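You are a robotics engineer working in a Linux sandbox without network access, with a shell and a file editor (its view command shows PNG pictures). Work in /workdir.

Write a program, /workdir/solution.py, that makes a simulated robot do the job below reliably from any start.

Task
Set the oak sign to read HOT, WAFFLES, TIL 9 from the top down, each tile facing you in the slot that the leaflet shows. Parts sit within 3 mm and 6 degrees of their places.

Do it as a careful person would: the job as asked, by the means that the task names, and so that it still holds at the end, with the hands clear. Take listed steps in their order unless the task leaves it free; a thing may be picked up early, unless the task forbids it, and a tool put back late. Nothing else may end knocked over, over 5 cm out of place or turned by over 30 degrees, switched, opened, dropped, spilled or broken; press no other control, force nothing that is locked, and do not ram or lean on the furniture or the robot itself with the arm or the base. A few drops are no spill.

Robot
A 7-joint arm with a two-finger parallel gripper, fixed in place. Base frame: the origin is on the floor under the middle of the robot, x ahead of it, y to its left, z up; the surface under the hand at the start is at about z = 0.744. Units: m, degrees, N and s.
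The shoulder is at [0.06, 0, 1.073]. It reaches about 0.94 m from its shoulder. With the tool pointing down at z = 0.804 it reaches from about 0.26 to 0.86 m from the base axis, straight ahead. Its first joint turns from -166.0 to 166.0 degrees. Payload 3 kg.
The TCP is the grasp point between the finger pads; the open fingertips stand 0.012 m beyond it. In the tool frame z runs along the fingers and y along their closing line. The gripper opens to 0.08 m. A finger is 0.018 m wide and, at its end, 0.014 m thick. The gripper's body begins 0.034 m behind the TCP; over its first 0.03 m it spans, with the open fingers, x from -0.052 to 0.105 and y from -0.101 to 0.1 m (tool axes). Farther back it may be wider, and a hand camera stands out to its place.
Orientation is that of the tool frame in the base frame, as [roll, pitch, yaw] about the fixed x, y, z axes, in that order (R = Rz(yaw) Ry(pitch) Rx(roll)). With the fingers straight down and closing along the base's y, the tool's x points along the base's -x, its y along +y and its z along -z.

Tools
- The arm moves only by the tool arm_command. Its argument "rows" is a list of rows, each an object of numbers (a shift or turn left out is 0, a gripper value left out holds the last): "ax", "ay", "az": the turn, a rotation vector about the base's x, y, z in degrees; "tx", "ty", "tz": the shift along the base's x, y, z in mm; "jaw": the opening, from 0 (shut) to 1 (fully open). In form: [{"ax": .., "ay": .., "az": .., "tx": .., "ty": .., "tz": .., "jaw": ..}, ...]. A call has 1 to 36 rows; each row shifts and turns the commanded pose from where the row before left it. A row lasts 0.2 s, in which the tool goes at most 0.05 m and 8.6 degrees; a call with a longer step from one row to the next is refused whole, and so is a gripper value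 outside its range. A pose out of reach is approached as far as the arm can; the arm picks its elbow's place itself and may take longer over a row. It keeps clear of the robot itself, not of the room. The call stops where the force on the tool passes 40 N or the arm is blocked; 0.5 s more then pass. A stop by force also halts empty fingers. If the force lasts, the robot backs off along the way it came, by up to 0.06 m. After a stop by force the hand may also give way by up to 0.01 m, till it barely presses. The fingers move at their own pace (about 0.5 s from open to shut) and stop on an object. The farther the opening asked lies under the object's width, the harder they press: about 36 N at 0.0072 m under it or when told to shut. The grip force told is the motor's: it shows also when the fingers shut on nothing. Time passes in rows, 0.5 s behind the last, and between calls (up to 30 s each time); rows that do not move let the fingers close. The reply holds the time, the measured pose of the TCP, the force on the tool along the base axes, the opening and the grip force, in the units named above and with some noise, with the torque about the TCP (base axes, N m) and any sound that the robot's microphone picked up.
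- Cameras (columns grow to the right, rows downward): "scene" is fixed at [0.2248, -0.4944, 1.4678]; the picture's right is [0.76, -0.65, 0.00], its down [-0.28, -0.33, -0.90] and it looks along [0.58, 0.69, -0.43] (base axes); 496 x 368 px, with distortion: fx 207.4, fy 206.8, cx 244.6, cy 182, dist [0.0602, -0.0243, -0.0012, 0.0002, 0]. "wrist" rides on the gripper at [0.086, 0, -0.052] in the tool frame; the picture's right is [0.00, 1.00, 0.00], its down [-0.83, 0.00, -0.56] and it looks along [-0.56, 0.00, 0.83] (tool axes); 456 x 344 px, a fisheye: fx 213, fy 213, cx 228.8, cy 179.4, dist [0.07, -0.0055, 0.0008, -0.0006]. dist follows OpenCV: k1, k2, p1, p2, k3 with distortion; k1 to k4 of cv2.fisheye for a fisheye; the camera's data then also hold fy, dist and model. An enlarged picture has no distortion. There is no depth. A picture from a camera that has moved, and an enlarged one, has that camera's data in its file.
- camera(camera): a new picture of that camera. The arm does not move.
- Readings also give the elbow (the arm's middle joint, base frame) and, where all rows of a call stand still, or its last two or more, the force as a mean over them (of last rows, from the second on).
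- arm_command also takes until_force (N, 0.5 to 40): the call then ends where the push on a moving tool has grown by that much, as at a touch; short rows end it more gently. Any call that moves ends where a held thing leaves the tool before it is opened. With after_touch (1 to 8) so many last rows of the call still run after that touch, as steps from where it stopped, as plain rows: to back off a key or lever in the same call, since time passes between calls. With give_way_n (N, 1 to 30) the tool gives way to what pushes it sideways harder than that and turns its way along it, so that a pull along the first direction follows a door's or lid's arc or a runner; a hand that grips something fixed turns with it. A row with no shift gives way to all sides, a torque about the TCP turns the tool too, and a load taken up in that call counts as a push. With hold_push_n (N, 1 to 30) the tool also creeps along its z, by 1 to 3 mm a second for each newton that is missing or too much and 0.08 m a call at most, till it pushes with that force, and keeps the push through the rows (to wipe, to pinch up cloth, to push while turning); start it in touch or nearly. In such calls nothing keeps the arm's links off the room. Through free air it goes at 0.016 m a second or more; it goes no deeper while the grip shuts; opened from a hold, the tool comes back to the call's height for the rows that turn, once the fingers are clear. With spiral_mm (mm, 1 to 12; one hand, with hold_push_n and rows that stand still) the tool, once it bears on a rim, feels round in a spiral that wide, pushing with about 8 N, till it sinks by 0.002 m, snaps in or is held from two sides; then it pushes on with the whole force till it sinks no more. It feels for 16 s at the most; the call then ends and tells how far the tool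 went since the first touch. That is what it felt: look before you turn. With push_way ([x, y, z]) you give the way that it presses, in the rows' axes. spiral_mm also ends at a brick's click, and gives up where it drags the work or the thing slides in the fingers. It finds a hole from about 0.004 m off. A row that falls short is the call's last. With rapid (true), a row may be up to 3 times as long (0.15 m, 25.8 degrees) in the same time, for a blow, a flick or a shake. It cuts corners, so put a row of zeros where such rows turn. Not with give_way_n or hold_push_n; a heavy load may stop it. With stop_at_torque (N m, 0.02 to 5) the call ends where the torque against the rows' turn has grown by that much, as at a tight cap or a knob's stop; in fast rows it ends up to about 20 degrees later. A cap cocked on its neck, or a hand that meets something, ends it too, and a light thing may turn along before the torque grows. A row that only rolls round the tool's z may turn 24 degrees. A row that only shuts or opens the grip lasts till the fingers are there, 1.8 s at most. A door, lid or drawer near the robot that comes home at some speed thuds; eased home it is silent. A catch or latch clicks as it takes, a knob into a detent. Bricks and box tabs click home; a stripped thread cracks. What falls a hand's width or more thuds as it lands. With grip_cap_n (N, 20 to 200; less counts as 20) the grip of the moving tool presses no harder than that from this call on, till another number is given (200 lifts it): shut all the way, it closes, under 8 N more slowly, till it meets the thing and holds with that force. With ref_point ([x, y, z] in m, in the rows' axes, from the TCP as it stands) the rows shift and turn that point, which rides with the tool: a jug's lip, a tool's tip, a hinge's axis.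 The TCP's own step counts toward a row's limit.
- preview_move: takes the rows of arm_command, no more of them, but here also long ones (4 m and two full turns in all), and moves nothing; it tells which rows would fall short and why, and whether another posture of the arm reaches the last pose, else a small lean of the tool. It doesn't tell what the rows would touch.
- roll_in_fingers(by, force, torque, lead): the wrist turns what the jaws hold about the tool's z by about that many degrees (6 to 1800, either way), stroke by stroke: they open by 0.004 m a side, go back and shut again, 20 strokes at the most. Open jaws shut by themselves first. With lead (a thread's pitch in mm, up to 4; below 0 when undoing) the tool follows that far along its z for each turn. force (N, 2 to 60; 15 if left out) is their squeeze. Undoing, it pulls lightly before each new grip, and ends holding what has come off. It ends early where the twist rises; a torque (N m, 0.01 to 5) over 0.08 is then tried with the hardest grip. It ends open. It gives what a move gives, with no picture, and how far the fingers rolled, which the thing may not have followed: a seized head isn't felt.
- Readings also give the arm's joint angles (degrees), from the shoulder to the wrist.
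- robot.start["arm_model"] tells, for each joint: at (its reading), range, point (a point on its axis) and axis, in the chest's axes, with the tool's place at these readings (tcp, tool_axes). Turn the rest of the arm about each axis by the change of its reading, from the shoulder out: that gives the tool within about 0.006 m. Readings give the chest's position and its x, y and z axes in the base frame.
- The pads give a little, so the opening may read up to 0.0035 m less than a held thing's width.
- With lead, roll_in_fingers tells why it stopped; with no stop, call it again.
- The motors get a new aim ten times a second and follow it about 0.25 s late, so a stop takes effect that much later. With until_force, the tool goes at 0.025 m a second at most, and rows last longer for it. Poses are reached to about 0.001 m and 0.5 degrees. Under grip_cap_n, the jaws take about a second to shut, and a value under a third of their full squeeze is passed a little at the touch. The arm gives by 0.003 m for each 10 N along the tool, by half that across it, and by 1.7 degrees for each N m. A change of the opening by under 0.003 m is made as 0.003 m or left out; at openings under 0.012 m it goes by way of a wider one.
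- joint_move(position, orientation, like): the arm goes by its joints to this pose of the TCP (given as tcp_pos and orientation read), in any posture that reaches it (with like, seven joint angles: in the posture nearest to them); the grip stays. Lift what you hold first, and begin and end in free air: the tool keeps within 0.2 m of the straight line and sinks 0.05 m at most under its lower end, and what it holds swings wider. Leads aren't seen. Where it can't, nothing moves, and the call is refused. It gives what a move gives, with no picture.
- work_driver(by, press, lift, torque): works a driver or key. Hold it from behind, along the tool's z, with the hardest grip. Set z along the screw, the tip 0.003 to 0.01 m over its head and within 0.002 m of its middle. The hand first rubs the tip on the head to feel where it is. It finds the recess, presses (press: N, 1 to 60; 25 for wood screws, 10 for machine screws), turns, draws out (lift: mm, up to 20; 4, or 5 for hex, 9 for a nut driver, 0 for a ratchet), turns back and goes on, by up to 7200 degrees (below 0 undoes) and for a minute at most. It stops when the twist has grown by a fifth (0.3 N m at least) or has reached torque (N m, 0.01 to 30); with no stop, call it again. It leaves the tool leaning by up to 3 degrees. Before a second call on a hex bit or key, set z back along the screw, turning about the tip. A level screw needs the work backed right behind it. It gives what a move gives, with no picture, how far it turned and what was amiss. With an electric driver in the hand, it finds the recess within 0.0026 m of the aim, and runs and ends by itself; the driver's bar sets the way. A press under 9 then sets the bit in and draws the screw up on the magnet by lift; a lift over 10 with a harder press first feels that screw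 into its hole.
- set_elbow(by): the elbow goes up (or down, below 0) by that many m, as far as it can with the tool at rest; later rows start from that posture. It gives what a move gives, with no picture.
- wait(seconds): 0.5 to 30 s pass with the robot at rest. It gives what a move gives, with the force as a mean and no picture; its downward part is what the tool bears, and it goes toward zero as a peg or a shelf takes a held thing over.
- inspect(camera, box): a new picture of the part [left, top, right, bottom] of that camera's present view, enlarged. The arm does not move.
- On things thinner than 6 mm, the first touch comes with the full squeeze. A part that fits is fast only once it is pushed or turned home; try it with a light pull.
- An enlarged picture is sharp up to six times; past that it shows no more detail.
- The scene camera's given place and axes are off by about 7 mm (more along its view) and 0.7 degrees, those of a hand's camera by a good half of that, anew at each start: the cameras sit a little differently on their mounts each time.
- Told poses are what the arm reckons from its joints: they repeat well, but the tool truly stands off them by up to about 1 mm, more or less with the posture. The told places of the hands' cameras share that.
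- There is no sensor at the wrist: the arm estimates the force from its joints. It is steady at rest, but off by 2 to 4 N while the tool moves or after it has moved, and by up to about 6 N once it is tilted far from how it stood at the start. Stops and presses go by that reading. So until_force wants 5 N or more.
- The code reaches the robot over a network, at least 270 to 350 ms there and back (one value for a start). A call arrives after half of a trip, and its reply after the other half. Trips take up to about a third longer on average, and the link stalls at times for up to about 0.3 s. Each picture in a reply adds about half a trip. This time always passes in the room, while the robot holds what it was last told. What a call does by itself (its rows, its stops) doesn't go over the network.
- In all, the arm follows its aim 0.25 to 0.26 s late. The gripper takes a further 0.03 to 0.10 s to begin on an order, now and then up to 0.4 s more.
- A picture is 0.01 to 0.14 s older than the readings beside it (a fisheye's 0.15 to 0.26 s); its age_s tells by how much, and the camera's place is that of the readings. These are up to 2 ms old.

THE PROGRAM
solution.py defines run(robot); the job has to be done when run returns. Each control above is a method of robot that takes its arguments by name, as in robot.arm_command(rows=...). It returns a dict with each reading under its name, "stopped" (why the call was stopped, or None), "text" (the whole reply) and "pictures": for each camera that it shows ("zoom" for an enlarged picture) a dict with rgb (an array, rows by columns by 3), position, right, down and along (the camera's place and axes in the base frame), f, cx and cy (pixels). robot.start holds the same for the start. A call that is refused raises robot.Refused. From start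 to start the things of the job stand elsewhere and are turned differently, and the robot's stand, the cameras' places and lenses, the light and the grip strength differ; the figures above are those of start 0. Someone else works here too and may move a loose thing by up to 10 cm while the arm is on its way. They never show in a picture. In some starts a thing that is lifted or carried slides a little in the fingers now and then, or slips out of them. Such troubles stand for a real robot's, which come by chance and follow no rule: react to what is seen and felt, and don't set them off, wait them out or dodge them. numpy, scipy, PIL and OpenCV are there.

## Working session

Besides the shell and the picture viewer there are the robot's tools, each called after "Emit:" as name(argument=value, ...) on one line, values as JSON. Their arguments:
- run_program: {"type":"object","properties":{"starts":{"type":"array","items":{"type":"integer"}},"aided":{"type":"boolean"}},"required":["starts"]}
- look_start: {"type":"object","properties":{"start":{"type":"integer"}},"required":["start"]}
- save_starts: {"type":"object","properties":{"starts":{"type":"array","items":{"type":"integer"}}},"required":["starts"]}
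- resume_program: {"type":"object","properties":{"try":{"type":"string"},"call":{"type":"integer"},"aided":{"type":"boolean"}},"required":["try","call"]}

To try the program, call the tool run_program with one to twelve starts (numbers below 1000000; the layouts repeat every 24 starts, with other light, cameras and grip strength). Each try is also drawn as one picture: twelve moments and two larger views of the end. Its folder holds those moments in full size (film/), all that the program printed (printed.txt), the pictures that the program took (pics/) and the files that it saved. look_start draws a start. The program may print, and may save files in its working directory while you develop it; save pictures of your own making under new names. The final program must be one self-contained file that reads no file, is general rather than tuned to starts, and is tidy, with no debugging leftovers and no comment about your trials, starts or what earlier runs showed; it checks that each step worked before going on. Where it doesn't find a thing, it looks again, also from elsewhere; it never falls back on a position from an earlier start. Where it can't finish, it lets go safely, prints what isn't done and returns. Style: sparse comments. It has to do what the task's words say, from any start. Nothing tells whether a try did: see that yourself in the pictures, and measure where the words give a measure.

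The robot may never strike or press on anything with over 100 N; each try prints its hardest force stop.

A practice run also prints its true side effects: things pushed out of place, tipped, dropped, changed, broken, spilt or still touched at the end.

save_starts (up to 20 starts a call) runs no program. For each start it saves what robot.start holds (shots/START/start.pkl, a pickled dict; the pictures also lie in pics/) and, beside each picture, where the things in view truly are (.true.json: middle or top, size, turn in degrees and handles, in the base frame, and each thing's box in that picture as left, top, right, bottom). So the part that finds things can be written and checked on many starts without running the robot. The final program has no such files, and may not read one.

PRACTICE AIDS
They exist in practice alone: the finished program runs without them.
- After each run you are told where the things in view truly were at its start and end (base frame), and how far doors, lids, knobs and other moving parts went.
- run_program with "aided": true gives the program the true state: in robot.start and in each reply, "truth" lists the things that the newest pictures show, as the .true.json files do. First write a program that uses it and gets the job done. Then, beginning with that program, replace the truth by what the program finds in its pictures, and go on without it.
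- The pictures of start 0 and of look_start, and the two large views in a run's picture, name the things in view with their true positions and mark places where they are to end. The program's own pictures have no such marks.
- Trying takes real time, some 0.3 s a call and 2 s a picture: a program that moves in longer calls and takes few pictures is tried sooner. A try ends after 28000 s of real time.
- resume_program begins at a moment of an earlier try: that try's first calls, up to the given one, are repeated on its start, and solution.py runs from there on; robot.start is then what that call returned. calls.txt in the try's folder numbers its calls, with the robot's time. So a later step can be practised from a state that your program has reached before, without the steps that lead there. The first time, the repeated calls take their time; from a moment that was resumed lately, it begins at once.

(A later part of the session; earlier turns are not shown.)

View /workdir/pics/m_scene0.png

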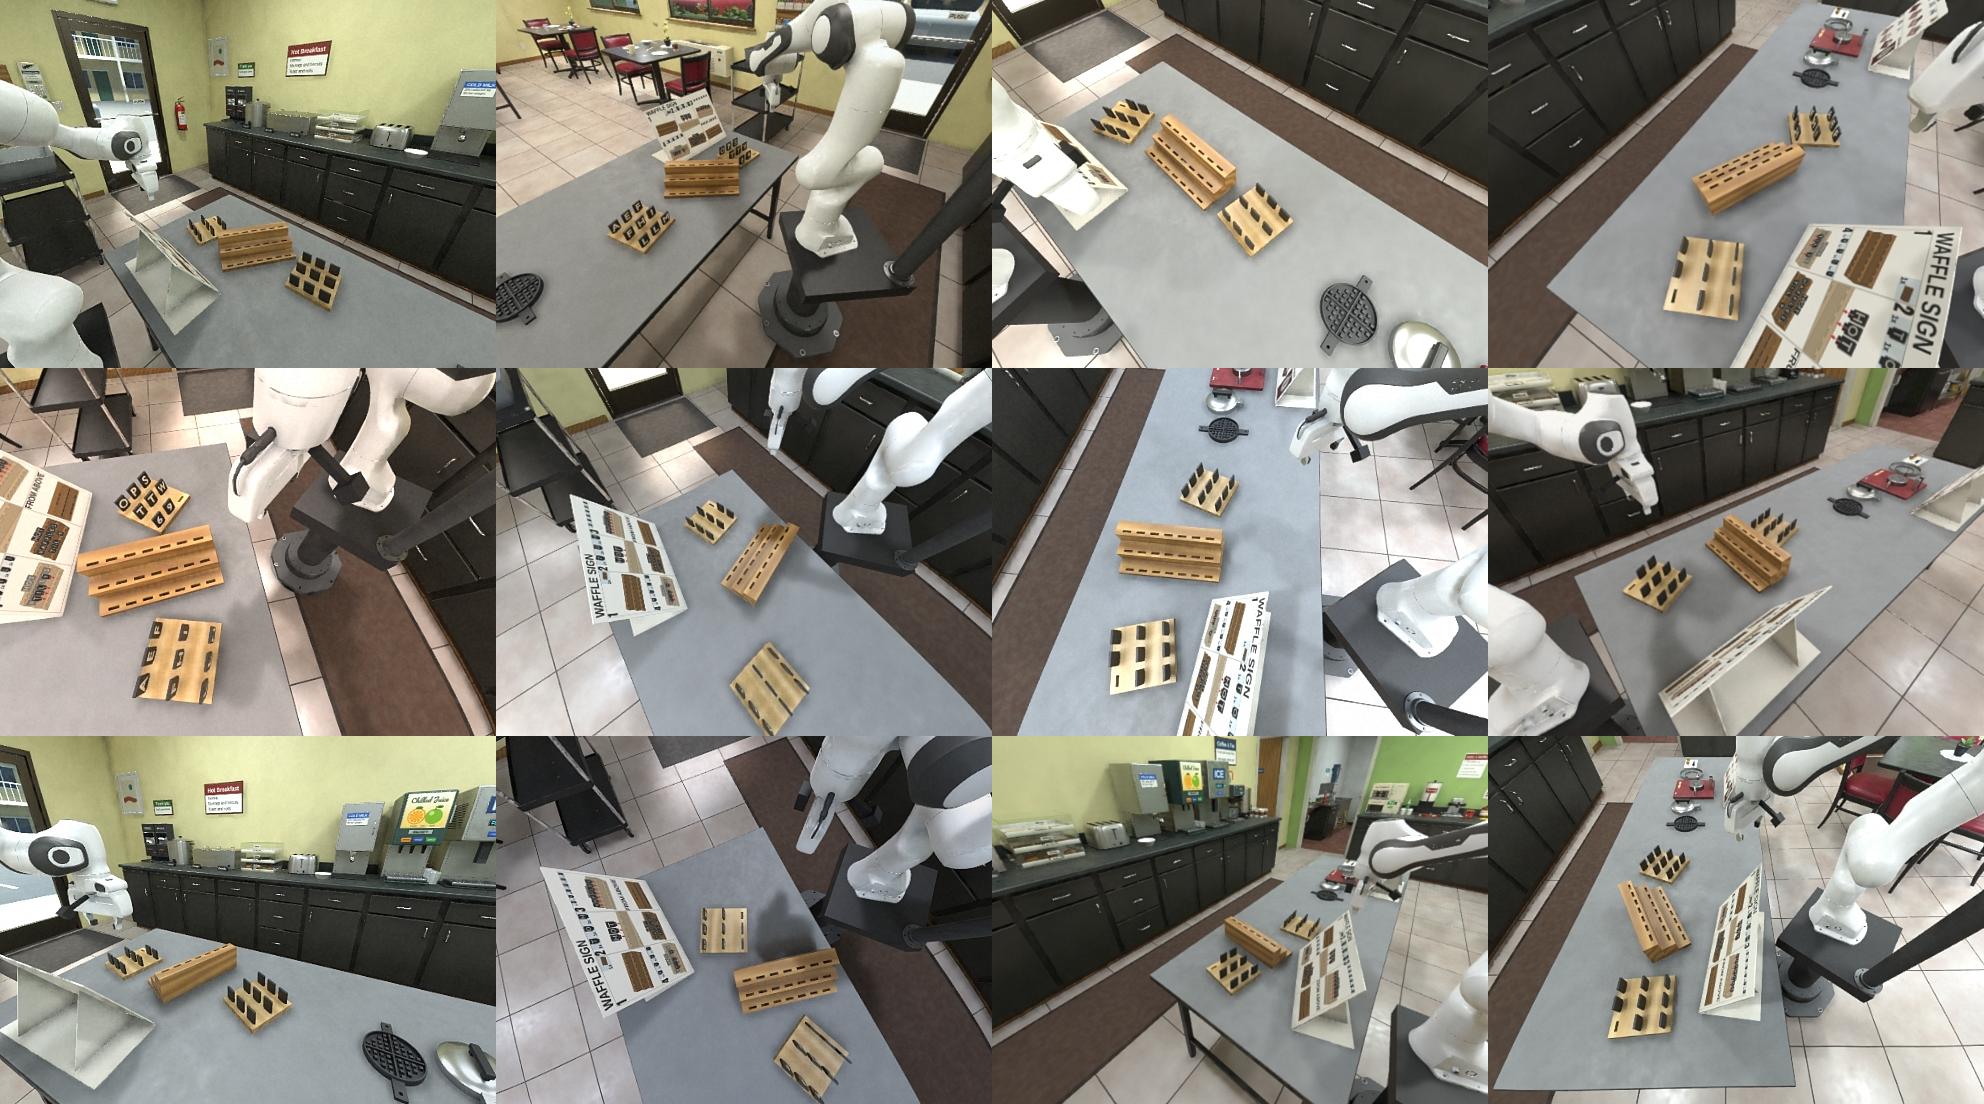

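View /workdir/pics/m_scene1.png

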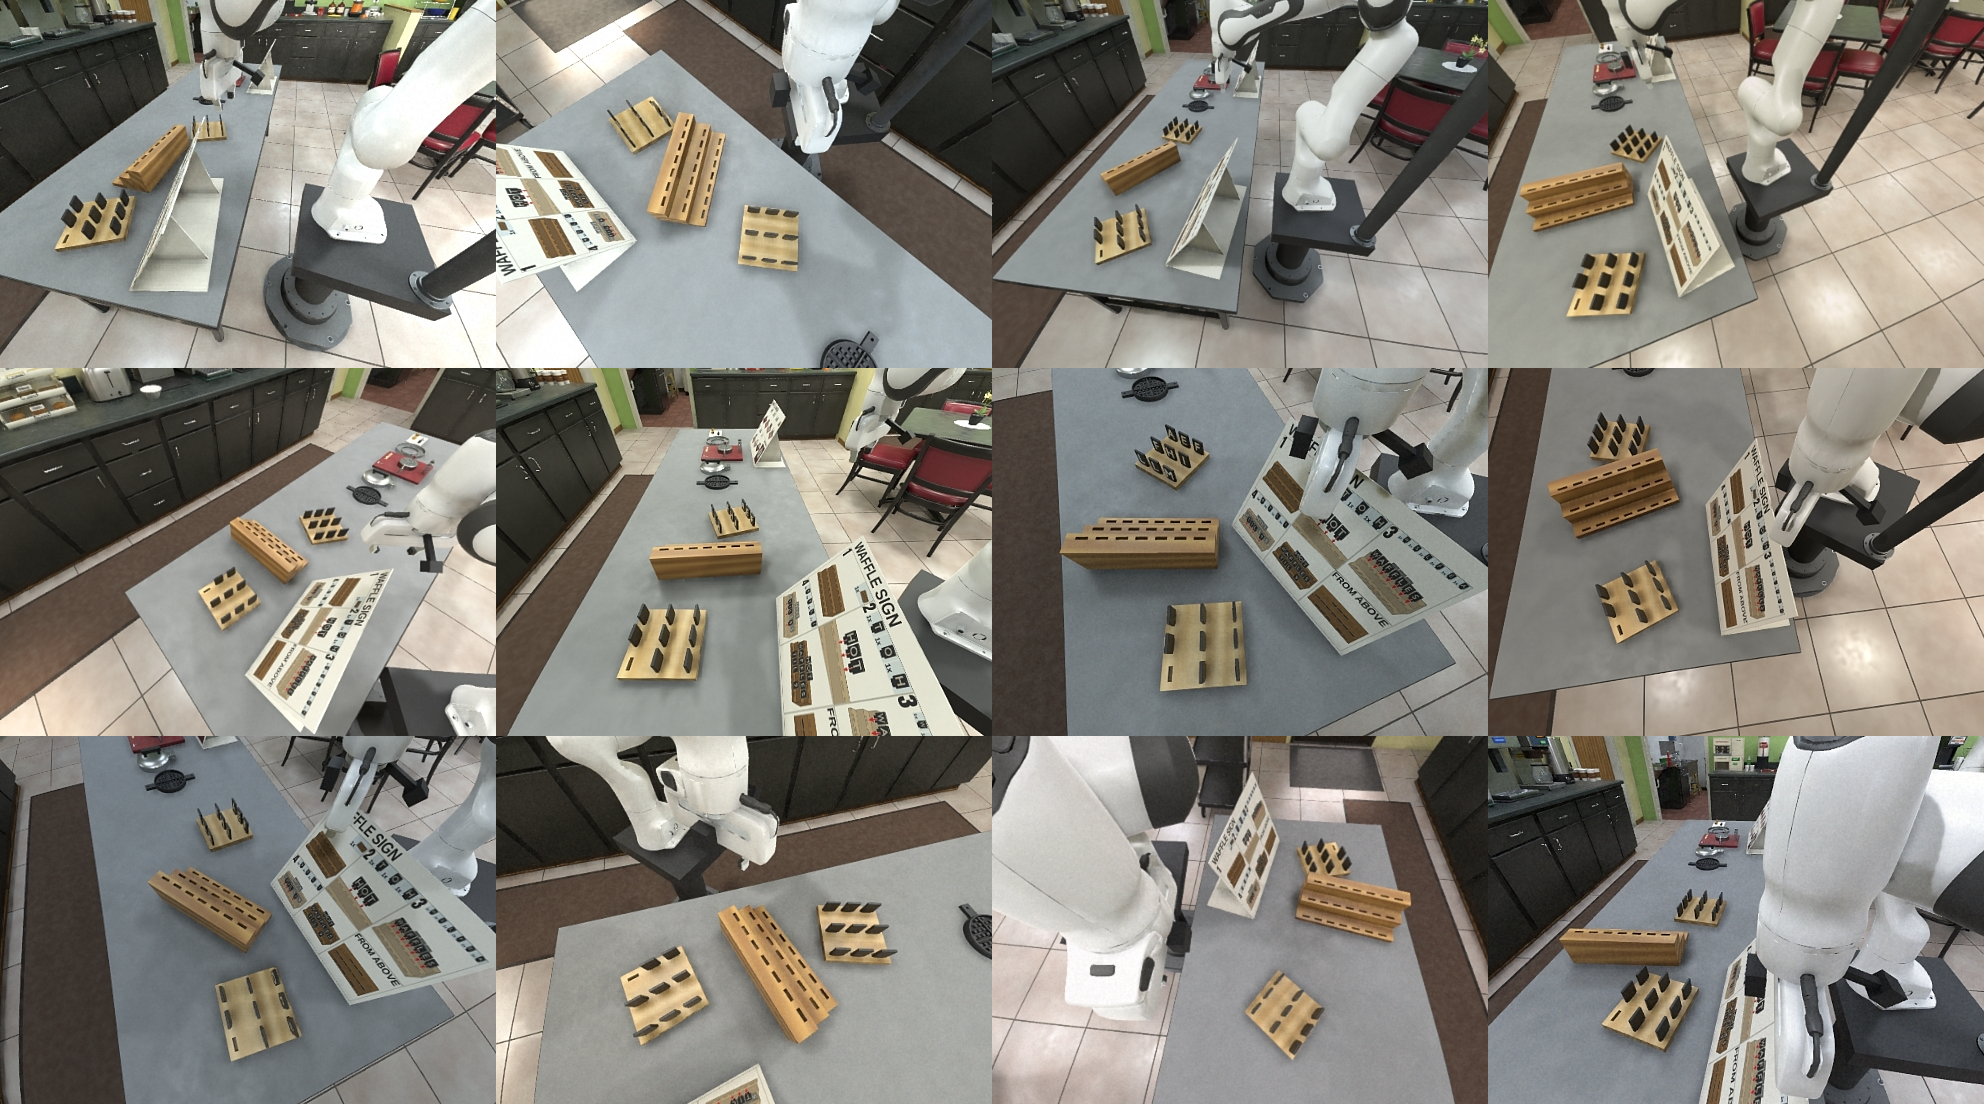

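```bash
cd /workdir; python - <<'E'
import json
seen=set()
for s in range(24):
    for c in('scene','wrist'):
        for t in json.load(open(f'shots/{s}/pics/000_{c}.true.json'))['things']:
            if t['name'] not in seen or 'holder' in t['name']:
                seen.add(t['name']); print(s,c,t)
E
pip list 2>/dev/null; free -g
```

```text
0 scene {'name': 'oak sign stand', 'centre': [0.747, 0.021, 0.796], 'size': [0.336, 0.15, 0.104], 'yaw': -27.0, 'tilt': 0, 'foot_top_z': [0.744, 0.848], 'box': [217, 221, 297, 273]}
0 scene {'name': 'letter a tile', 'centre': [0.765, -0.311, 0.779], 'size': [0.038, 0.007, 0.059], 'yaw': 105.0, 'tilt': 0, 'foot_top_z': [0.75, 0.809], 'box': [317, 288, 332, 304]}
0 scene {'name': 'letter e tile', 'centre': [0.75, -0.257, 0.779], 'size': [0.038, 0.007, 0.059], 'yaw': 105.0, 'tilt': 0, 'foot_top_z': [0.75, 0.809], 'box': [303, 280, 315, 295]}
0 scene {'name': 'letter f tile', 'centre': [0.736, -0.203, 0.779], 'size': [0.038, 0.007, 0.059], 'yaw': 105.0, 'tilt': 0, 'foot_top_z': [0.75, 0.809], 'box': [289, 273, 300, 287]}
0 scene {'name': 'letter h tile', 'centre': [0.818, -0.239, 0.779], 'size': [0.038, 0.007, 0.059], 'yaw': 105.0, 'tilt': 0, 'foot_top_z': [0.75, 0.809], 'box': [309, 268, 321, 281]}
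0 scene {'name': 'letter i tile', 'centre': [0.804, -0.185, 0.779], 'size': [0.038, 0.007, 0.059], 'yaw': 105.0, 'tilt': 0, 'foot_top_z': [0.75, 0.809], 'box': [296, 261, 307, 275]}
0 scene {'name': 'letter l tile', 'centre': [0.9, -0.276, 0.779], 'size': [0.038, 0.007, 0.059], 'yaw': 105.0, 'tilt': 0, 'foot_top_z': [0.75, 0.809], 'box': [328, 263, 341, 277]}
0 scene {'name': 'letter o tile', 'centre': [0.585, 0.258, 0.779], 'size': [0.038, 0.007, 0.059], 'yaw': 84.0, 'tilt': 0, 'foot_top_z': [0.75, 0.809], 'box': [197, 230, 202, 242]}
0 scene {'name': 'letter s tile', 'centre': [0.596, 0.37, 0.779], 'size': [0.038, 0.007, 0.059], 'yaw': 84.0, 'tilt': 0, 'foot_top_z': [0.75, 0.809], 'box': [189, 219, 193, 230]}
0 scene {'name': 'letter t tile', 'centre': [0.655, 0.251, 0.779], 'size': [0.038, 0.007, 0.059], 'yaw': 84.0, 'tilt': 0, 'foot_top_z': [0.75, 0.809], 'box': [210, 225, 215, 236]}
0 scene {'name': 'letter w tile', 'centre': [0.666, 0.363, 0.779], 'size': [0.038, 0.007, 0.059], 'yaw': 84.0, 'tilt': 0, 'foot_top_z': [0.75, 0.809], 'box': [201, 215, 205, 225]}
0 scene {'name': 'number nine tile', 'centre': [0.73, 0.3, 0.779], 'size': [0.038, 0.007, 0.059], 'yaw': 84.0, 'tilt': 0, 'foot_top_z': [0.75, 0.809], 'box': [217, 216, 221, 225]}
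0 scene {'name': 'waffle sign leaflet', 'centre': [0.387, 0.153, 0.877], 'size': [0.42, 0.193, 0.265], 'yaw': 96.0, 'tilt': 0, 'foot_top_z': [0.744, 1.009], 'box': [118, 208, 221, 337]}
1 scene {'name': 'number six tile', 'centre': [0.295, -0.465, 0.783], 'size': [0.038, 0.007, 0.059], 'yaw': -134.0, 'tilt': 0, 'foot_top_z': [0.754, 0.813], 'box': [243, 154, 249, 165]}
4 scene {'name': 'letter m tile', 'centre': [0.111, 0.698, 0.769], 'size': [0.038, 0.007, 0.059], 'yaw': -57.0, 'tilt': 0, 'foot_top_z': [0.739, 0.798], 'box': [208, 258, 216, 276]}
6 scene {'name': 'tile holder', 'centre': [0.758, 0.303, 0.754], 'size': [0.17, 0.176, 0.018], 'yaw': 123.0, 'tilt': 0, 'foot_top_z': [0.745, 0.763], 'box': [187, 101, 247, 150]}
6 wrist {'name': 'tile holder', 'centre': [0.758, 0.303, 0.754], 'size': [0.17, 0.176, 0.018], 'yaw': 123.0, 'tilt': 0, 'foot_top_z': [0.745, 0.763], 'box': [275, 172, 366, 254]}
15 scene {'name': 'tile holder', 'centre': [0.542, -0.365, 0.752], 'size': [0.17, 0.176, 0.018], 'yaw': 48.0, 'tilt': 0, 'foot_top_z': [0.743, 0.761], 'box': [122, 130, 175, 164]}
15 wrist {'name': 'tile holder', 'centre': [0.542, -0.365, 0.752], 'size': [0.17, 0.176, 0.018], 'yaw': 48.0, 'tilt': 0, 'foot_top_z': [0.743, 0.761], 'box': [139, 111, 249, 212]}
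               total        used        free      shared  buff/cache   available
Mem:               3           0           3           0           0           3
Swap:              0           0           0
```

```bash
cd /workdir; cat > solution.py <<'E'
import numpy as np, json
def run(robot):
    print(json.dumps(robot.start.get('truth'),default=str))
    for box in ([45,130,205,285],[90,135,190,210],[95,200,195,275],[140,160,200,205],[150,205,200,245],[230,200,350,290],[195,160,265,222],[270,275,365,365]):
        r=robot.inspect(camera='scene',box=box)
        p=r['pictures']['zoom']
        print({k:(v if k!='rgb' else v.shape) for k,v in p.items()})
    print(r['text'], r.keys())
E
```

```text
(no output)
```

Emit:
run_program(starts=[9], aided=true)

```text
start 9: the program ran to its end; ended at 4 s after 8 calls; force stops 0; side effects: none; picture: runs/004_start9/film.png
truly, at the start (base frame, m): oak sign stand middle [0.229, 0.504, 0.789], turned -145.0 degrees; letter a tile middle [0.042, 0.778, 0.773], turned -18.0 degrees; letter e tile middle [0.095, 0.76, 0.773], turned -18.0 degrees; letter f tile middle [0.148, 0.743, 0.773], turned -18.0 degrees; letter f tile middle [0.02, 0.711, 0.773], turned -18.0 degrees; letter h tile middle [0.073, 0.694, 0.773], turned -18.0 degrees; letter i tile middle [0.127, 0.677, 0.773], turned -18.0 degrees; letter l tile middle [-0.002, 0.644, 0.773], turned -18.0 degrees; letter l tile middle [0.052, 0.627, 0.773], turned -18.0 degrees; letter o tile middle [0.544, 0.498, 0.773], turned -67.0 degrees; letter s tile middle [0.588, 0.395, 0.773], turned -67.0 degrees; letter t tile middle [0.48, 0.471, 0.773], turned -67.0 degrees; letter t tile middle [0.502, 0.419, 0.773], turned -67.0 degrees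; letter w tile middle [0.524, 0.367, 0.773], turned -67.0 degrees; number nine tile middle [0.437, 0.392, 0.773], turned -67.0 degrees; number six tile middle [0.416, 0.443, 0.773], turned -67.0 degrees
truly, at the end (base frame, m): oak sign stand middle [0.229, 0.504, 0.789], turned -145.0 degrees; letter a tile middle [0.042, 0.778, 0.773], turned -18.0 degrees; letter e tile middle [0.095, 0.76, 0.773], turned -18.0 degrees; letter f tile middle [0.148, 0.743, 0.773], turned -18.0 degrees; letter f tile middle [0.02, 0.711, 0.773], turned -18.0 degrees; letter h tile middle [0.073, 0.694, 0.773], turned -18.0 degrees; letter i tile middle [0.127, 0.677, 0.773], turned -18.0 degrees; letter l tile middle [-0.002, 0.644, 0.773], turned -18.0 degrees; letter l tile middle [0.052, 0.627, 0.773], turned -18.0 degrees; letter o tile middle [0.544, 0.498, 0.773], turned -67.0 degrees; letter s tile middle [0.588, 0.395, 0.773], turned -67.0 degrees; letter t tile middle [0.48, 0.471, 0.773], turned -67.0 degrees; letter t tile middle [0.502, 0.419, 0.773], turned -67.0 degrees; letter w tile middle [0.524, 0.367, 0.773], turned -67.0 degrees; number nine tile middle [0.437, 0.392, 0.773], turned -67.0 degrees; number six tile middle [0.416, 0.443, 0.773], turned -67.0 degrees
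2]}, {"name": "number nine tile", "centre": [0.437, 0.392, 0.773], "size": [0.038, 0.007, 0.059], "yaw": -67.0, "tilt": 0, "foot_top_z": [0.743, 0.802]}, {"name": "number six tile", "centre": [0.416, 0.443, 0.773], "size": [0.038, 0.007, 0.059], "yaw": -67.0, "tilt": 0, "foot_top_z": [0.743, 0.802]}]
{'position': array([0.4006, 0.4984, 1.4564]), 'right': array([-0.9206, -0.3904,  0.    ]), 'down': array([-0.3812,  0.8989, -0.216 ]), 'along': array([ 0.0843, -0.1989, -0.9764]), 'f': 446.6, 'cx': 526.7, 'cy': 124.2, 'age_s': 0.115, 'rgb': (369, 496, 3)}
{'position': array([0.4006, 0.4984, 1.4564]), 'right': array([-0.9206, -0.3904,  0.    ]), 'down': array([-0.3812,  0.8989, -0.216 ]), 'along': array([ 0.0843, -0.1989, -0.9764]), 'f': 917.0, 'cx': 752.5, 'cy': 230.6, 'age_s': 0.064, 'rgb': (369, 496, 3)}
{'position': array([0.4006, 0.4984, 1.4564]), 'right': array([-0.9206, -0.3904,  0.    ]), 'down': array([-0.3812,  0.8989, -0.216 ]), 'along': array([ 0.0843, -0.1989, -0.9764]), 'f': 922.5, 'cx': 731.0, 'cy': -87.9, 'age_s': 0.069, 'rgb': (369, 496, 3)}
{'position': array([0.4006, 0.4984, 1.4564]), 'right': array([-0.9206, -0.3904,  0.    ]), 'down': array([-0.3812,  0.8989, -0.216 ]), 'along': array([ 0.0843, -0.1989, -0.9764]), 'f': 1524.2, 'cx': 852.5, 'cy': 179.9, 'age_s': 0.064, 'rgb': (369, 496, 3)}
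{'position': array([0.4006, 0.4984, 1.4564]), 'right': array([-0.9206, -0.3904,  0.    ]), 'down': array([-0.3812,  0.8989, -0.216 ]), 'along': array([ 0.0843, -0.1989, -0.9764]), 'f': 1717.7, 'cx': 884.1, 'cy': -211.2, 'age_s': 0.069, 'rgb': (369, 496, 3)}
{'position': array([0.4006, 0.4984, 1.4564]), 'right': array([-0.9206, -0.3904,  0.    ]), 'down': array([-0.3812,  0.8989, -0.216 ]), 'along': array([ 0.0843, -0.1989, -0.9764]), 'f': 771.3, 'cx': 62.9, 'cy': -74.3, 'age_s': 0.12, 'rgb': (369, 496, 3)}
{'position': array([0.4006, 0.4984, 1.4564]), 'right': array([-0.9206, -0.3904,  0.    ]), 'down': array([-0.3812,  0.8989, -0.216 ]), 'along': array([ 0.0843, -0.1989, -0.9764]), 'f': 1103.4, 'cx': 333.9, 'cy': 130.7, 'age_s': 0.105, 'rgb': (369, 496, 3)}
{'position': array([0.4006, 0.4984, 1.4564]), 'right': array([-0.9206, -0.3904,  0.    ]), 'down': array([-0.3812,  0.8989, -0.216 ]), 'along': array([ 0.0843, -0.1989, -0.9764]), 'f': 787.0, 'cx': -52.4, 'cy': -385.1, 'age_s': 0.074, 'rgb': (369, 496, 3)}
4.24 times; it has an f, cx and cy of its own dict_keys(['stopped', 'text', '4.24 times; it has an f, cx and cy of its own', 'truth', 'pictures'])
```

```bash
cd /workdir; ls -R runs/004_start9; cat runs/004_start9/calls.txt; head -c 3000 runs/004_start9/printed.txt | tail -c 600; cat > mont.py <<'E'
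import sys,numpy as np
from PIL import Image
out,n=sys.argv[1],int(sys.argv[2]); fs=sys.argv[3:]
ims=[Image.open(f).convert('RGB') for f in fs]
w=max(i.width for i in ims);h=max(i.height for i in ims)
M=Image.new('RGB',(w*n,h*((len(ims)+n-1)//n)))
for k,i in enumerate(ims): M.paste(i,((k%n)*w,(k//n)*h))
M.save(out)
E
python mont.py pics/a.png 3 runs/004_start9/pics/*zoom*.png
```

```text
runs/004_start9:
calls.txt
film
film.png
pics
printed.txt
solution.py

runs/004_start9/film:
00_0s.png
01_0s.png
02_0s.png
03_0s.png
04_0s.png
05_0s.png
06_4s.png
07_4s.png
08_4s.png
09_4s.png
10_4s.png
11_4s.png

runs/004_start9/pics:
000_scene.json
000_scene.png
000_wrist.json
000_wrist.png
001_zoom.json
001_zoom.png
002_zoom.json
002_zoom.png
003_zoom.json
003_zoom.png
004_zoom.json
004_zoom.png
005_zoom.json
005_zoom.png
006_zoom.json
006_zoom.png
007_zoom.json
007_zoom.png
008_zoom.json
008_zoom.png
1 0.2 s inspect
2 0.7 s inspect
3 1.1 s inspect
4 1.6 s inspect
5 2.1 s inspect
6 2.5 s inspect
7 3.0 s inspect
8 3.5 s inspect
y([-0.9206, -0.3904,  0.    ]), 'down': array([-0.3812,  0.8989, -0.216 ]), 'along': array([ 0.0843, -0.1989, -0.9764]), 'f': 446.6, 'cx': 526.7, 'cy': 124.2, 'age_s': 0.115, 'rgb': (369, 496, 3)}
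{'position': array([0.4006, 0.4984, 1.4564]), 'right': array([-0.9206, -0.3904,  0.    ]), 'down': array([-0.3812,  0.8989, -0.216 ]), 'along': array([ 0.0843, -0.1989, -0.9764]), 'f': 917.0, 'cx': 752.5, 'cy': 230.6, 'age_s': 0.064, 'rgb': (369, 496, 3)}
{'position': array([0.4006, 0.4984, 1.4564]), 'right': array([-0.9206, -0.3904,  0.    ]), 'down': array([-0.3812,  0.8989, -0.216 ]), 'along': arr
```

View /workdir/pics/a.png

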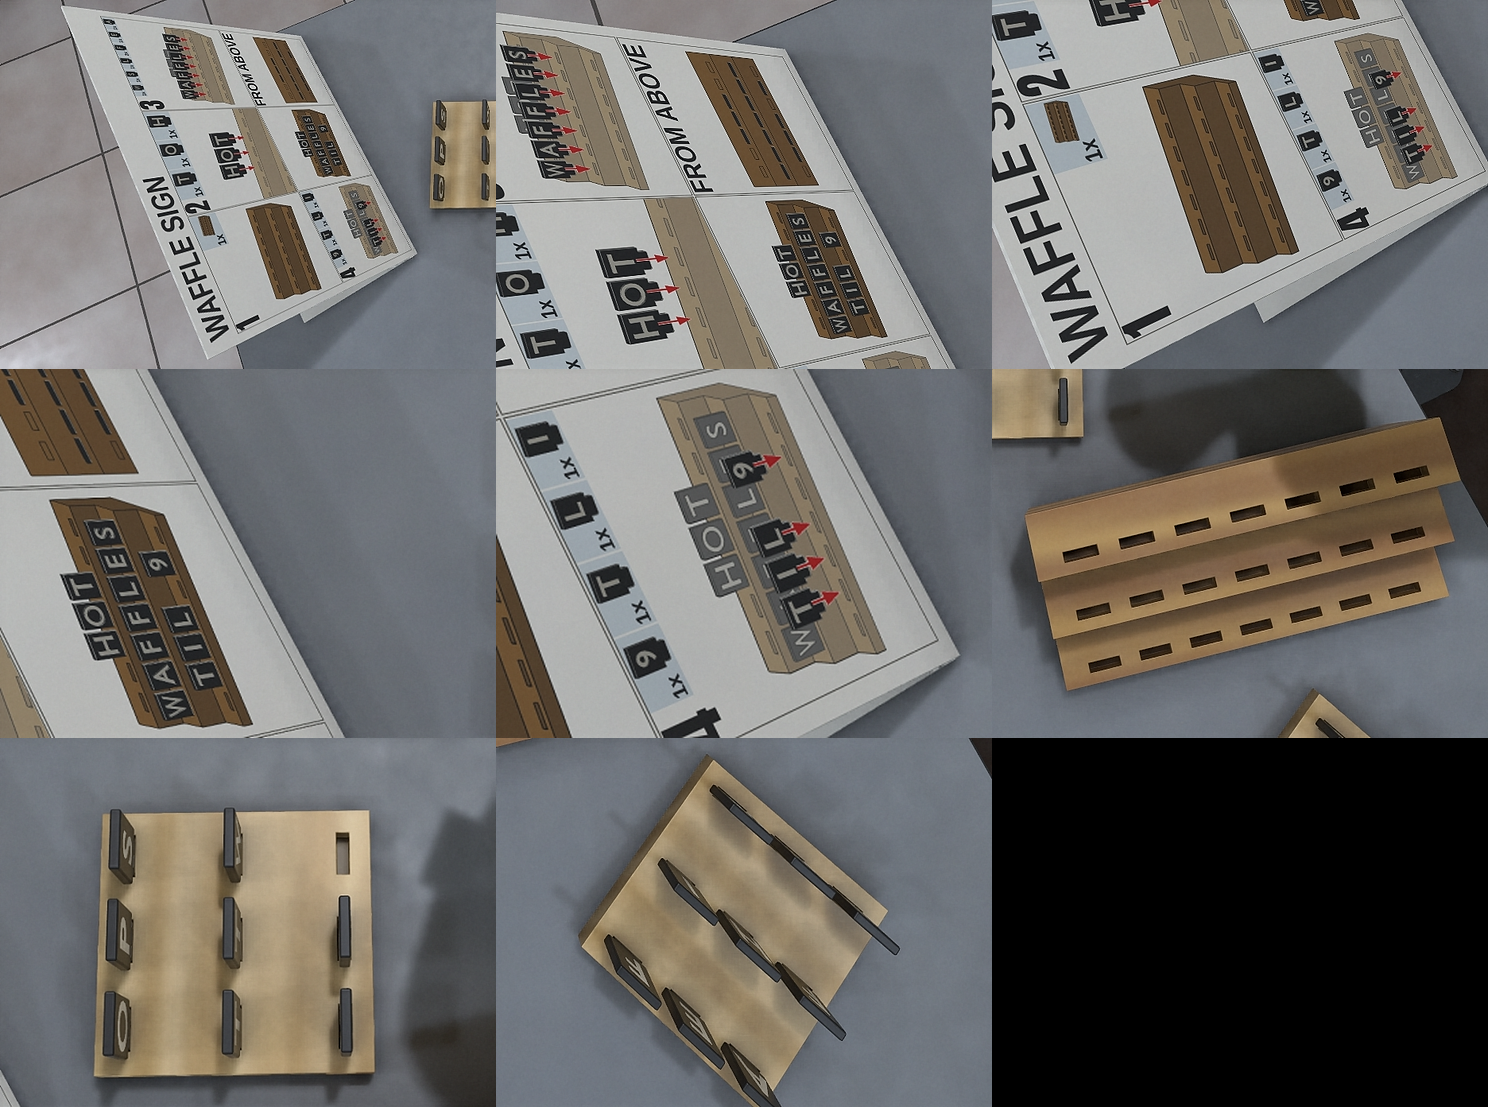

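View /workdir/runs/004_start9/film.png

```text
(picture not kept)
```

```bash
cd /workdir; cat > truth.py <<'E'
import json,pickle,numpy as np
def load(s):
    T={}
    for c in('scene','wrist'):
        for t in json.load(open(f'/workdir/shots/{s}/pics/000_{c}.true.json'))['things']:
            T[(t['name'],tuple(t['centre']))]=t
    return list(T.values())
def start(s): return pickle.load(open(f'/workdir/shots/{s}/start.pkl','rb'))
E
python - <<'E'
from truth import *
for s in range(24):
    T=load(s); st=T[0]; a=np.radians(st['yaw']); u=np.array([np.cos(a),np.sin(a)]); v=np.array([-u[1],u[0]])
    c=np.array(st['centre'][:2])-[.06,0]
    sl=[c+u*.044*i+v*y for y,r in((.035,(-1,0,1)),(-.01,range(-3,4)),(-.055,(-2,-1,0,2))) for i in r]
    d=[np.linalg.norm(x) for x in sl]; k=np.argmax(d)
    ang=np.degrees(np.arccos(abs(sl[k]@u)/d[k]))
    o=[]
    for t in T:
        if t['name'].endswith('tile'):
            p=np.array(t['centre'][:2])-[.06,0]; r=np.linalg.norm(p); a=np.radians(t['yaw'])
            if r>.77:o.append(f"{t['name'].split()[1]}{r:.3f}/{np.degrees(np.arccos(abs(p@[np.cos(a),np.sin(a)])/r)):.0f}")
    print(s,start(s)['arm_model']['point'][0],f'stand {min(d):.3f}-{max(d):.3f}/{ang:.0f}',' '.join(o))
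E
cat > solution.py <<'E'
import numpy as np, json, pickle, time
from scipy.spatial.transform import Rotation as Ro
def run(robot):
    S={'r':robot.start}; log=[]
    def rec(tag,r):
        log.append((tag,r)); 
        if 'tcp_pos' in r: S['r']=r
        return r
    def down(yaw,tilt=0):
        a=np.radians(yaw); x=np.array([np.cos(a),np.sin(a),0]); z=np.array([0,0,-1.])
        return np.c_[x,np.cross(z,x),z]@Ro.from_euler('y',tilt,degrees=True).as_matrix()
    def go(p,R,jaw=None,step=.04,**kw):
        r=S['r']; d=np.array(p)-r['tcp_pos']; w=(Ro.from_matrix(R)*Ro.from_euler('xyz',r['orientation'],degrees=True).inv()).as_rotvec(degrees=True)
        n=int(max(1,np.ceil(np.linalg.norm(d)/step),np.ceil(np.linalg.norm(w)/8)))
        row=dict(zip(('tx','ty','tz','ax','ay','az'),map(float,np.r_[d*1000,w]/n)))
        if jaw is not None: row['jaw']=jaw
        t=time.time(); r=rec('go',robot.arm_command(rows=[row]*n,**kw))
        e=(Ro.from_matrix(R)*Ro.from_euler('xyz',r['orientation'],degrees=True).inv()).as_rotvec(degrees=True)
        print(n,round(time.time()-t,1),r['time_s'],r['stopped'],np.round((np.array(r['tcp_pos'])-p)*1000,1),e.round(1),r['joint angles'],r['ft_force'],r['width'],list(r['pictures']))
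    def zoom(box,cam='wrist'): rec('zoom',robot.inspect(camera=cam,box=box))
    T=robot.start['truth']; st=T[0]; c=np.array(st['centre'])
    o=[t for t in T if t['name']=='letter o tile'][0]; oc=np.array(o['centre'])
    mid=np.array([t for t in T if t['name']=='letter t tile'][1]['centre'])
    for yaw in (-157,-200,-247):
        R=down(yaw); go(mid+[0,0,.16]+R[:,0]*.05,R); zoom([110,90,346,268])
    print(S['r']['text'])
    R=down(113); go(oc+[0,0,.07],R,jaw=.35); zoom([150,190,306,308])
    go(oc+[0,0,.02],R,step=.015); zoom([150,190,306,308])
    go(oc+[0,0,.02],R,jaw=0); zoom([130,190,326,338])
    go(oc+[0,0,.17],R); zoom([130,190,326,338])
    zoom([150,130,290,235],'scene')
    go(oc+[0,0,.05],R); zoom([130,190,326,338])
    go(oc+[0,0,.015],R,step=.005,until_force=8); print(S['r']['text'])
    go(S['r']['tcp_pos'],R,jaw=.35)
    go(oc+[0,0,.22],R)
    for yaw in (125,170,215,260,305):
        R=down(yaw); go(c+[0,0,.2]+R[:,0]*.08,R,jaw=1); zoom([90,75,366,283])
    pickle.dump(log,open('log.pkl','wb'))
E
```

```text
0 [0.06, 0.0, 0.0] stand 0.569-0.802/24 a0.771/51 f0.826/54 h0.795/57 l0.884/57 l0.855/60
1 [0.06, 0.0, 0.0] stand 0.427-0.646/27 
2 [0.06, 0.0, 0.0] stand 0.584-0.697/75 f0.821/59 h0.794/63 i0.770/67 l0.881/62 l0.857/65
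3 [0.06, 0.0, 0.0] stand 0.675-0.820/56 nine0.813/87
4 [0.06, 0.0, 0.0] stand 0.597-0.852/13 a0.875/40 e0.833/43 f0.791/45 f0.832/36 h0.787/39 l0.792/32 o0.793/55
5 [0.06, 0.0, 0.0] stand 0.381-0.607/24 a0.855/73 e0.840/76 f0.829/80 f0.789/71 h0.772/75
6 [0.06, 0.0, 0.0] stand 0.621-0.884/5 f0.772/76 l0.840/77 l0.830/81 t0.799/88 t0.798/88 w0.802/84 nine0.868/88
7 [0.06, 0.0, 0.0] stand 0.636-0.730/83 a0.983/9 e0.927/9 f0.872/10 f0.975/5 h0.919/5 i0.863/5 l0.971/0 l0.916/0
8 [0.06, 0.0, 0.0] stand 0.568-0.825/10 f0.781/79 h0.773/84 l0.850/80 l0.842/84
9 [0.06, 0.0, 0.0] stand 0.440-0.648/30 a0.778/71
10 [0.06, 0.0, 0.0] stand 0.591-0.855/3 l0.784/58 nine0.771/69
11 [0.06, 0.0, 0.0] stand 0.611-0.761/53 f0.779/87 h0.777/89 i0.781/85 l0.848/87 l0.848/89 w0.780/63 nine0.821/68
12 [0.06, 0.0, 0.0] stand 0.698-0.807/77 f0.780/31 l0.819/36 l0.774/38 nine0.829/82
13 [0.06, 0.0, 0.0] stand 0.462-0.666/32 
14 [0.06, 0.0, 0.0] stand 0.698-0.847/54 f0.784/66 l0.849/68 l0.830/72 nine0.795/82
15 [0.06, 0.0, 0.0] stand 0.582-0.845/4 
16 [0.06, 0.0, 0.0] stand 0.657-0.921/1 l0.807/83 l0.815/79 t0.787/61 w0.816/58 nine0.849/64
17 [0.06, 0.0, 0.0] stand 0.601-0.847/18 f0.795/35 l0.837/39 l0.794/41 t0.771/86 t0.777/82 w0.786/78 nine0.846/83
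18 [0.06, 0.0, 0.0] stand 0.663-0.919/12 a0.794/19 f0.819/24 l0.849/28 l0.801/30 w0.801/54 nine0.830/60
19 [0.06, 0.0, 0.0] stand 0.583-0.837/13 f0.776/80 l0.845/81 l0.838/85 nine0.814/85
20 [0.06, 0.0, 0.0] stand 0.613-0.806/38 l0.803/50 nine0.795/71
21 [0.06, 0.0, 0.0] stand 0.523-0.783/9 a0.853/32 e0.806/34 f0.818/28 l0.788/23
22 [0.06, 0.0, 0.0] stand 0.621-0.884/3 nine0.781/88
23 [0.06, 0.0, 0.0] stand 0.628-0.890/7 
```

Emit:
run_program(starts=[9], aided=true)

```text
start 9: the program ran to its end; ended at 38 s after 30 calls; force stops 0; side effects: none; picture: runs/005_start9/film.png
truly, at the start (base frame, m): oak sign stand middle [0.229, 0.504, 0.789], turned -145.0 degrees; letter a tile middle [0.042, 0.778, 0.773], turned -18.0 degrees; letter e tile middle [0.095, 0.76, 0.773], turned -18.0 degrees; letter f tile middle [0.148, 0.743, 0.773], turned -18.0 degrees; letter f tile middle [0.02, 0.711, 0.773], turned -18.0 degrees; letter h tile middle [0.073, 0.694, 0.773], turned -18.0 degrees; letter i tile middle [0.127, 0.677, 0.773], turned -18.0 degrees; letter l tile middle [-0.002, 0.644, 0.773], turned -18.0 degrees; letter l tile middle [0.052, 0.627, 0.773], turned -18.0 degrees; letter o tile middle [0.544, 0.498, 0.773], turned -67.0 degrees; letter s tile middle [0.588, 0.395, 0.773], turned -67.0 degrees; letter t tile middle [0.48, 0.471, 0.773], turned -67.0 degrees; letter t tile middle [0.502, 0.419, 0.773], turned -67.0 degrees; letter w tile middle [0.524, 0.367, 0.773], turned -67.0 degrees; number nine tile middle [0.437, 0.392, 0.773], turned -67.0 degrees; number six tile middle [0.416, 0.443, 0.773], turned -67.0 degrees
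truly, at the end (base frame, m): oak sign stand middle [0.229, 0.504, 0.789], turned -145.0 degrees; letter a tile middle [0.042, 0.778, 0.773], turned -18.0 degrees; letter e tile middle [0.095, 0.76, 0.773], turned -18.0 degrees; letter f tile middle [0.148, 0.743, 0.773], turned -18.0 degrees; letter f tile middle [0.02, 0.711, 0.773], turned -18.0 degrees; letter h tile middle [0.073, 0.694, 0.773], turned -18.0 degrees; letter i tile middle [0.127, 0.677, 0.773], turned -18.0 degrees; letter l tile middle [-0.002, 0.644, 0.773], turned -18.0 degrees; letter l tile middle [0.052, 0.627, 0.773], turned -18.0 degrees; letter o tile middle [0.545, 0.499, 0.773], turned -67.0 degrees; letter s tile middle [0.588, 0.395, 0.773], turned -67.0 degrees; letter t tile middle [0.48, 0.47, 0.773], turned -67.0 degrees; letter t tile middle [0.502, 0.419, 0.773], turned -67.0 degrees; letter w tile middle [0.524, 0.367, 0.773], turned -67.0 degrees; number nine tile middle [0.437, 0.392, 0.773], turned -67.0 degrees; number six tile middle [0.415, 0.443, 0.773], turned -67.0 degrees
 114.8]
elbow: [0.1941, 0.145, 1.3332]
joints allow a turn about the tool's z of: [10.0, -350.0]
chest position: [0.0001, -0.0001, 1.0731]
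chest axes: [[1.0, 0.0, 0.0], [0.0, 1.0, 0.0], [0.0, 0.0, 1.0]]
3 0.9 9.2 None [ 0.2 -0.2  0.2] [ 0.  -0.  -0.2] [45.4, 41.6, 0.4, 91.9, -0.4, 46.5, 112.8] [0.6, -1.2, 0.9] 0.0282 []
4 0.8 11.3 None [0.1 0.5 0. ] [-0.1 -0.   0.3] [49.0, 47.1, -3.7, 90.7, 4.2, 42.4, 110.7] [0.2, -0.3, 0.9] 0.0282 []
1 1.1 13.3 None [-0.1  0.1 -0.4] [ 0.  -0.  -0.2] [48.9, 47.0, -3.6, 90.8, 4.0, 42.3, 110.3] [-0.8, -0.6, -0.1] 0.007 []
4 1.5 15.4 None [-0.4 -1.3 -0.3] [ 0.  -0.1 -0.2] [49.6, 32.8, -4.6, 90.9, 3.0, 56.5, 110.9] [-0.3, -0.7, -1.0] 0.007 []
3 1.3 18.0 None [ 0.3  1.  -0. ] [ 0.  -0.   0.3] [49.3, 43.8, -4.0, 91.4, 4.0, 44.9, 110.9] [0.1, -0.4, -0.3] 0.007 []
8 3.5 21.2 stopped in row 8: the force on the tool changed by as much as was asked; the commanded pose now lies on the row's line, as far along as the tool got [0.7 1.1 4.2] [ 0.  -0.1 -0.2] [49.1, 47.3, -3.8, 90.3, 4.1, 42.6, 110.3] [-0.6, -0.7, 1.3] 0.007 []
time_s: 21.2
tcp_pos: [0.5447, 0.4991, 0.7922]
orientation: [-179.9, 0.0, 113.2]
ft_force: [-0.6, -0.7, 1.3]
wrist_torque: [-0.03, -0.02, -0.06]
width: 0.007
grasp_force: 23.5
joint angles: [49.1, 47.3, -3.8, 90.3, 4.1, 42.6, 110.3]
elbow: [0.2531, 0.2139, 1.227]
joints allow a turn about the tool's z of: [30.0, -350.0]
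chest position: [0.0001, -0.0001, 1.0731]
chest axes: [[1.0, 0.0, 0.0], [0.0, 1.0, 0.0], [0.0, 0.0, 1.0]]
stopped in row 8: the force on the tool changed by as much as was asked; the commanded pose now lies on the row's line, as far along as the tool got
1 1.1 22.2 None [-1.  -0.9 -0.3] [-0.1  0.2  0.2] [49.3, 47.1, -3.9, 90.9, 4.1, 41.9, 110.7] [0.1, -0.7, 0.7] 0.0282 []
6 0.9 24.2 None [ 0.   0.1 -0.2] [-0.1  0.2  0.2] [50.0, 29.7, -5.1, 88.3, 2.7, 61.9, 111.5] [0.5, -0.8, -0.7] 0.0282 []
10 1.7 27.1 None [ 0.5 -0.3  0.1] [-0.  -0.1 -0. ] [132.0, 19.6, -57.6, 116.4, 20.6, 54.6, 118.7] [0.3, -0.6, 0.0] 0.0797 []
6 0.9 29.6 None [-0.7  0.   0.3] [-0.1  0.2 -0.2] [133.7, 3.3, -53.7, 129.0, 3.2, 48.9, 87.7] [0.5, -0.7, 0.2] 0.0797 []
6 1.0 32.1 None [ 0.2 -0.6  0.2] [ 0.2  0.1 -0.3] [133.6, -12.3, -56.0, 139.4, -13.8, 48.6, 52.2] [-0.6, -1.2, 0.1] 0.0797 []
6 1.0 34.6 None [ 0.7 -0.3 -0.1] [0.  0.1 0.2] [135.0, -22.1, -64.5, 141.7, -25.9, 51.2, 9.4] [-0.2, 0.4, 0.3] 0.0797 []
6 1.1 37.3 None [-0.4  0.3 -0. ] [ 0.3 -0.2  0.2] [148.1, -26.9, -81.6, 134.2, -33.0, 55.2, -36.7] [0.1, -0.1, -1.0] 0.0797 []
```

```bash
cd /workdir; ls runs/005_start9 runs/005_start9/pics; head -8 runs/005_start9/printed.txt; python mont.py pics/a.png 4 runs/005_start9/pics/*zoom*.png
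```

```text
runs/005_start9:
calls.txt
film
film.png
log.pkl
pics
printed.txt
solution.py

runs/005_start9/pics:
000_scene.json
000_scene.png
000_wrist.json
000_wrist.png
002_zoom.json
002_zoom.png
004_zoom.json
004_zoom.png
007_zoom.json
007_zoom.png
009_zoom.json
009_zoom.png
012_zoom.json
012_zoom.png
014_zoom.json
014_zoom.png
016_zoom.json
016_zoom.png
017_zoom.json
017_zoom.png
020_zoom.json
020_zoom.png
026_zoom.json
026_zoom.png
029_zoom.json
029_zoom.png
031_zoom.json
031_zoom.png
033_zoom.json
033_zoom.png
036_zoom.json
036_zoom.png
8 1.2 2.3 None [-0.1 -0.2  0.1] [-0.   0.1  0.1] [33.6, 13.1, 11.8, 123.8, -3.9, 43.3, 25.1] [-0.2, -1.2, 0.2] 0.08 []
6 1.0 4.8 None [ 0.6 -0.2 -0.4] [0.2 0.  0.1] [40.6, 16.9, 7.5, 118.0, -3.3, 45.5, 70.2] [-0.8, -1.1, 0.3] 0.08 []
6 1.1 7.4 None [ 0.  -0.4  0.7] [-0.3  0.1 -0.2] [46.7, 22.5, 1.1, 109.1, -0.4, 48.1, 114.8] [-1.3, -1.2, 1.0] 0.08 []
time_s: 7.4
tcp_pos: [0.4825, 0.4646, 0.9337]
orientation: [179.8, -0.2, 113.2]
ft_force: [-1.3, -1.2, 1.0]
wrist_torque: [0.04, -0.24, 0.04]
```

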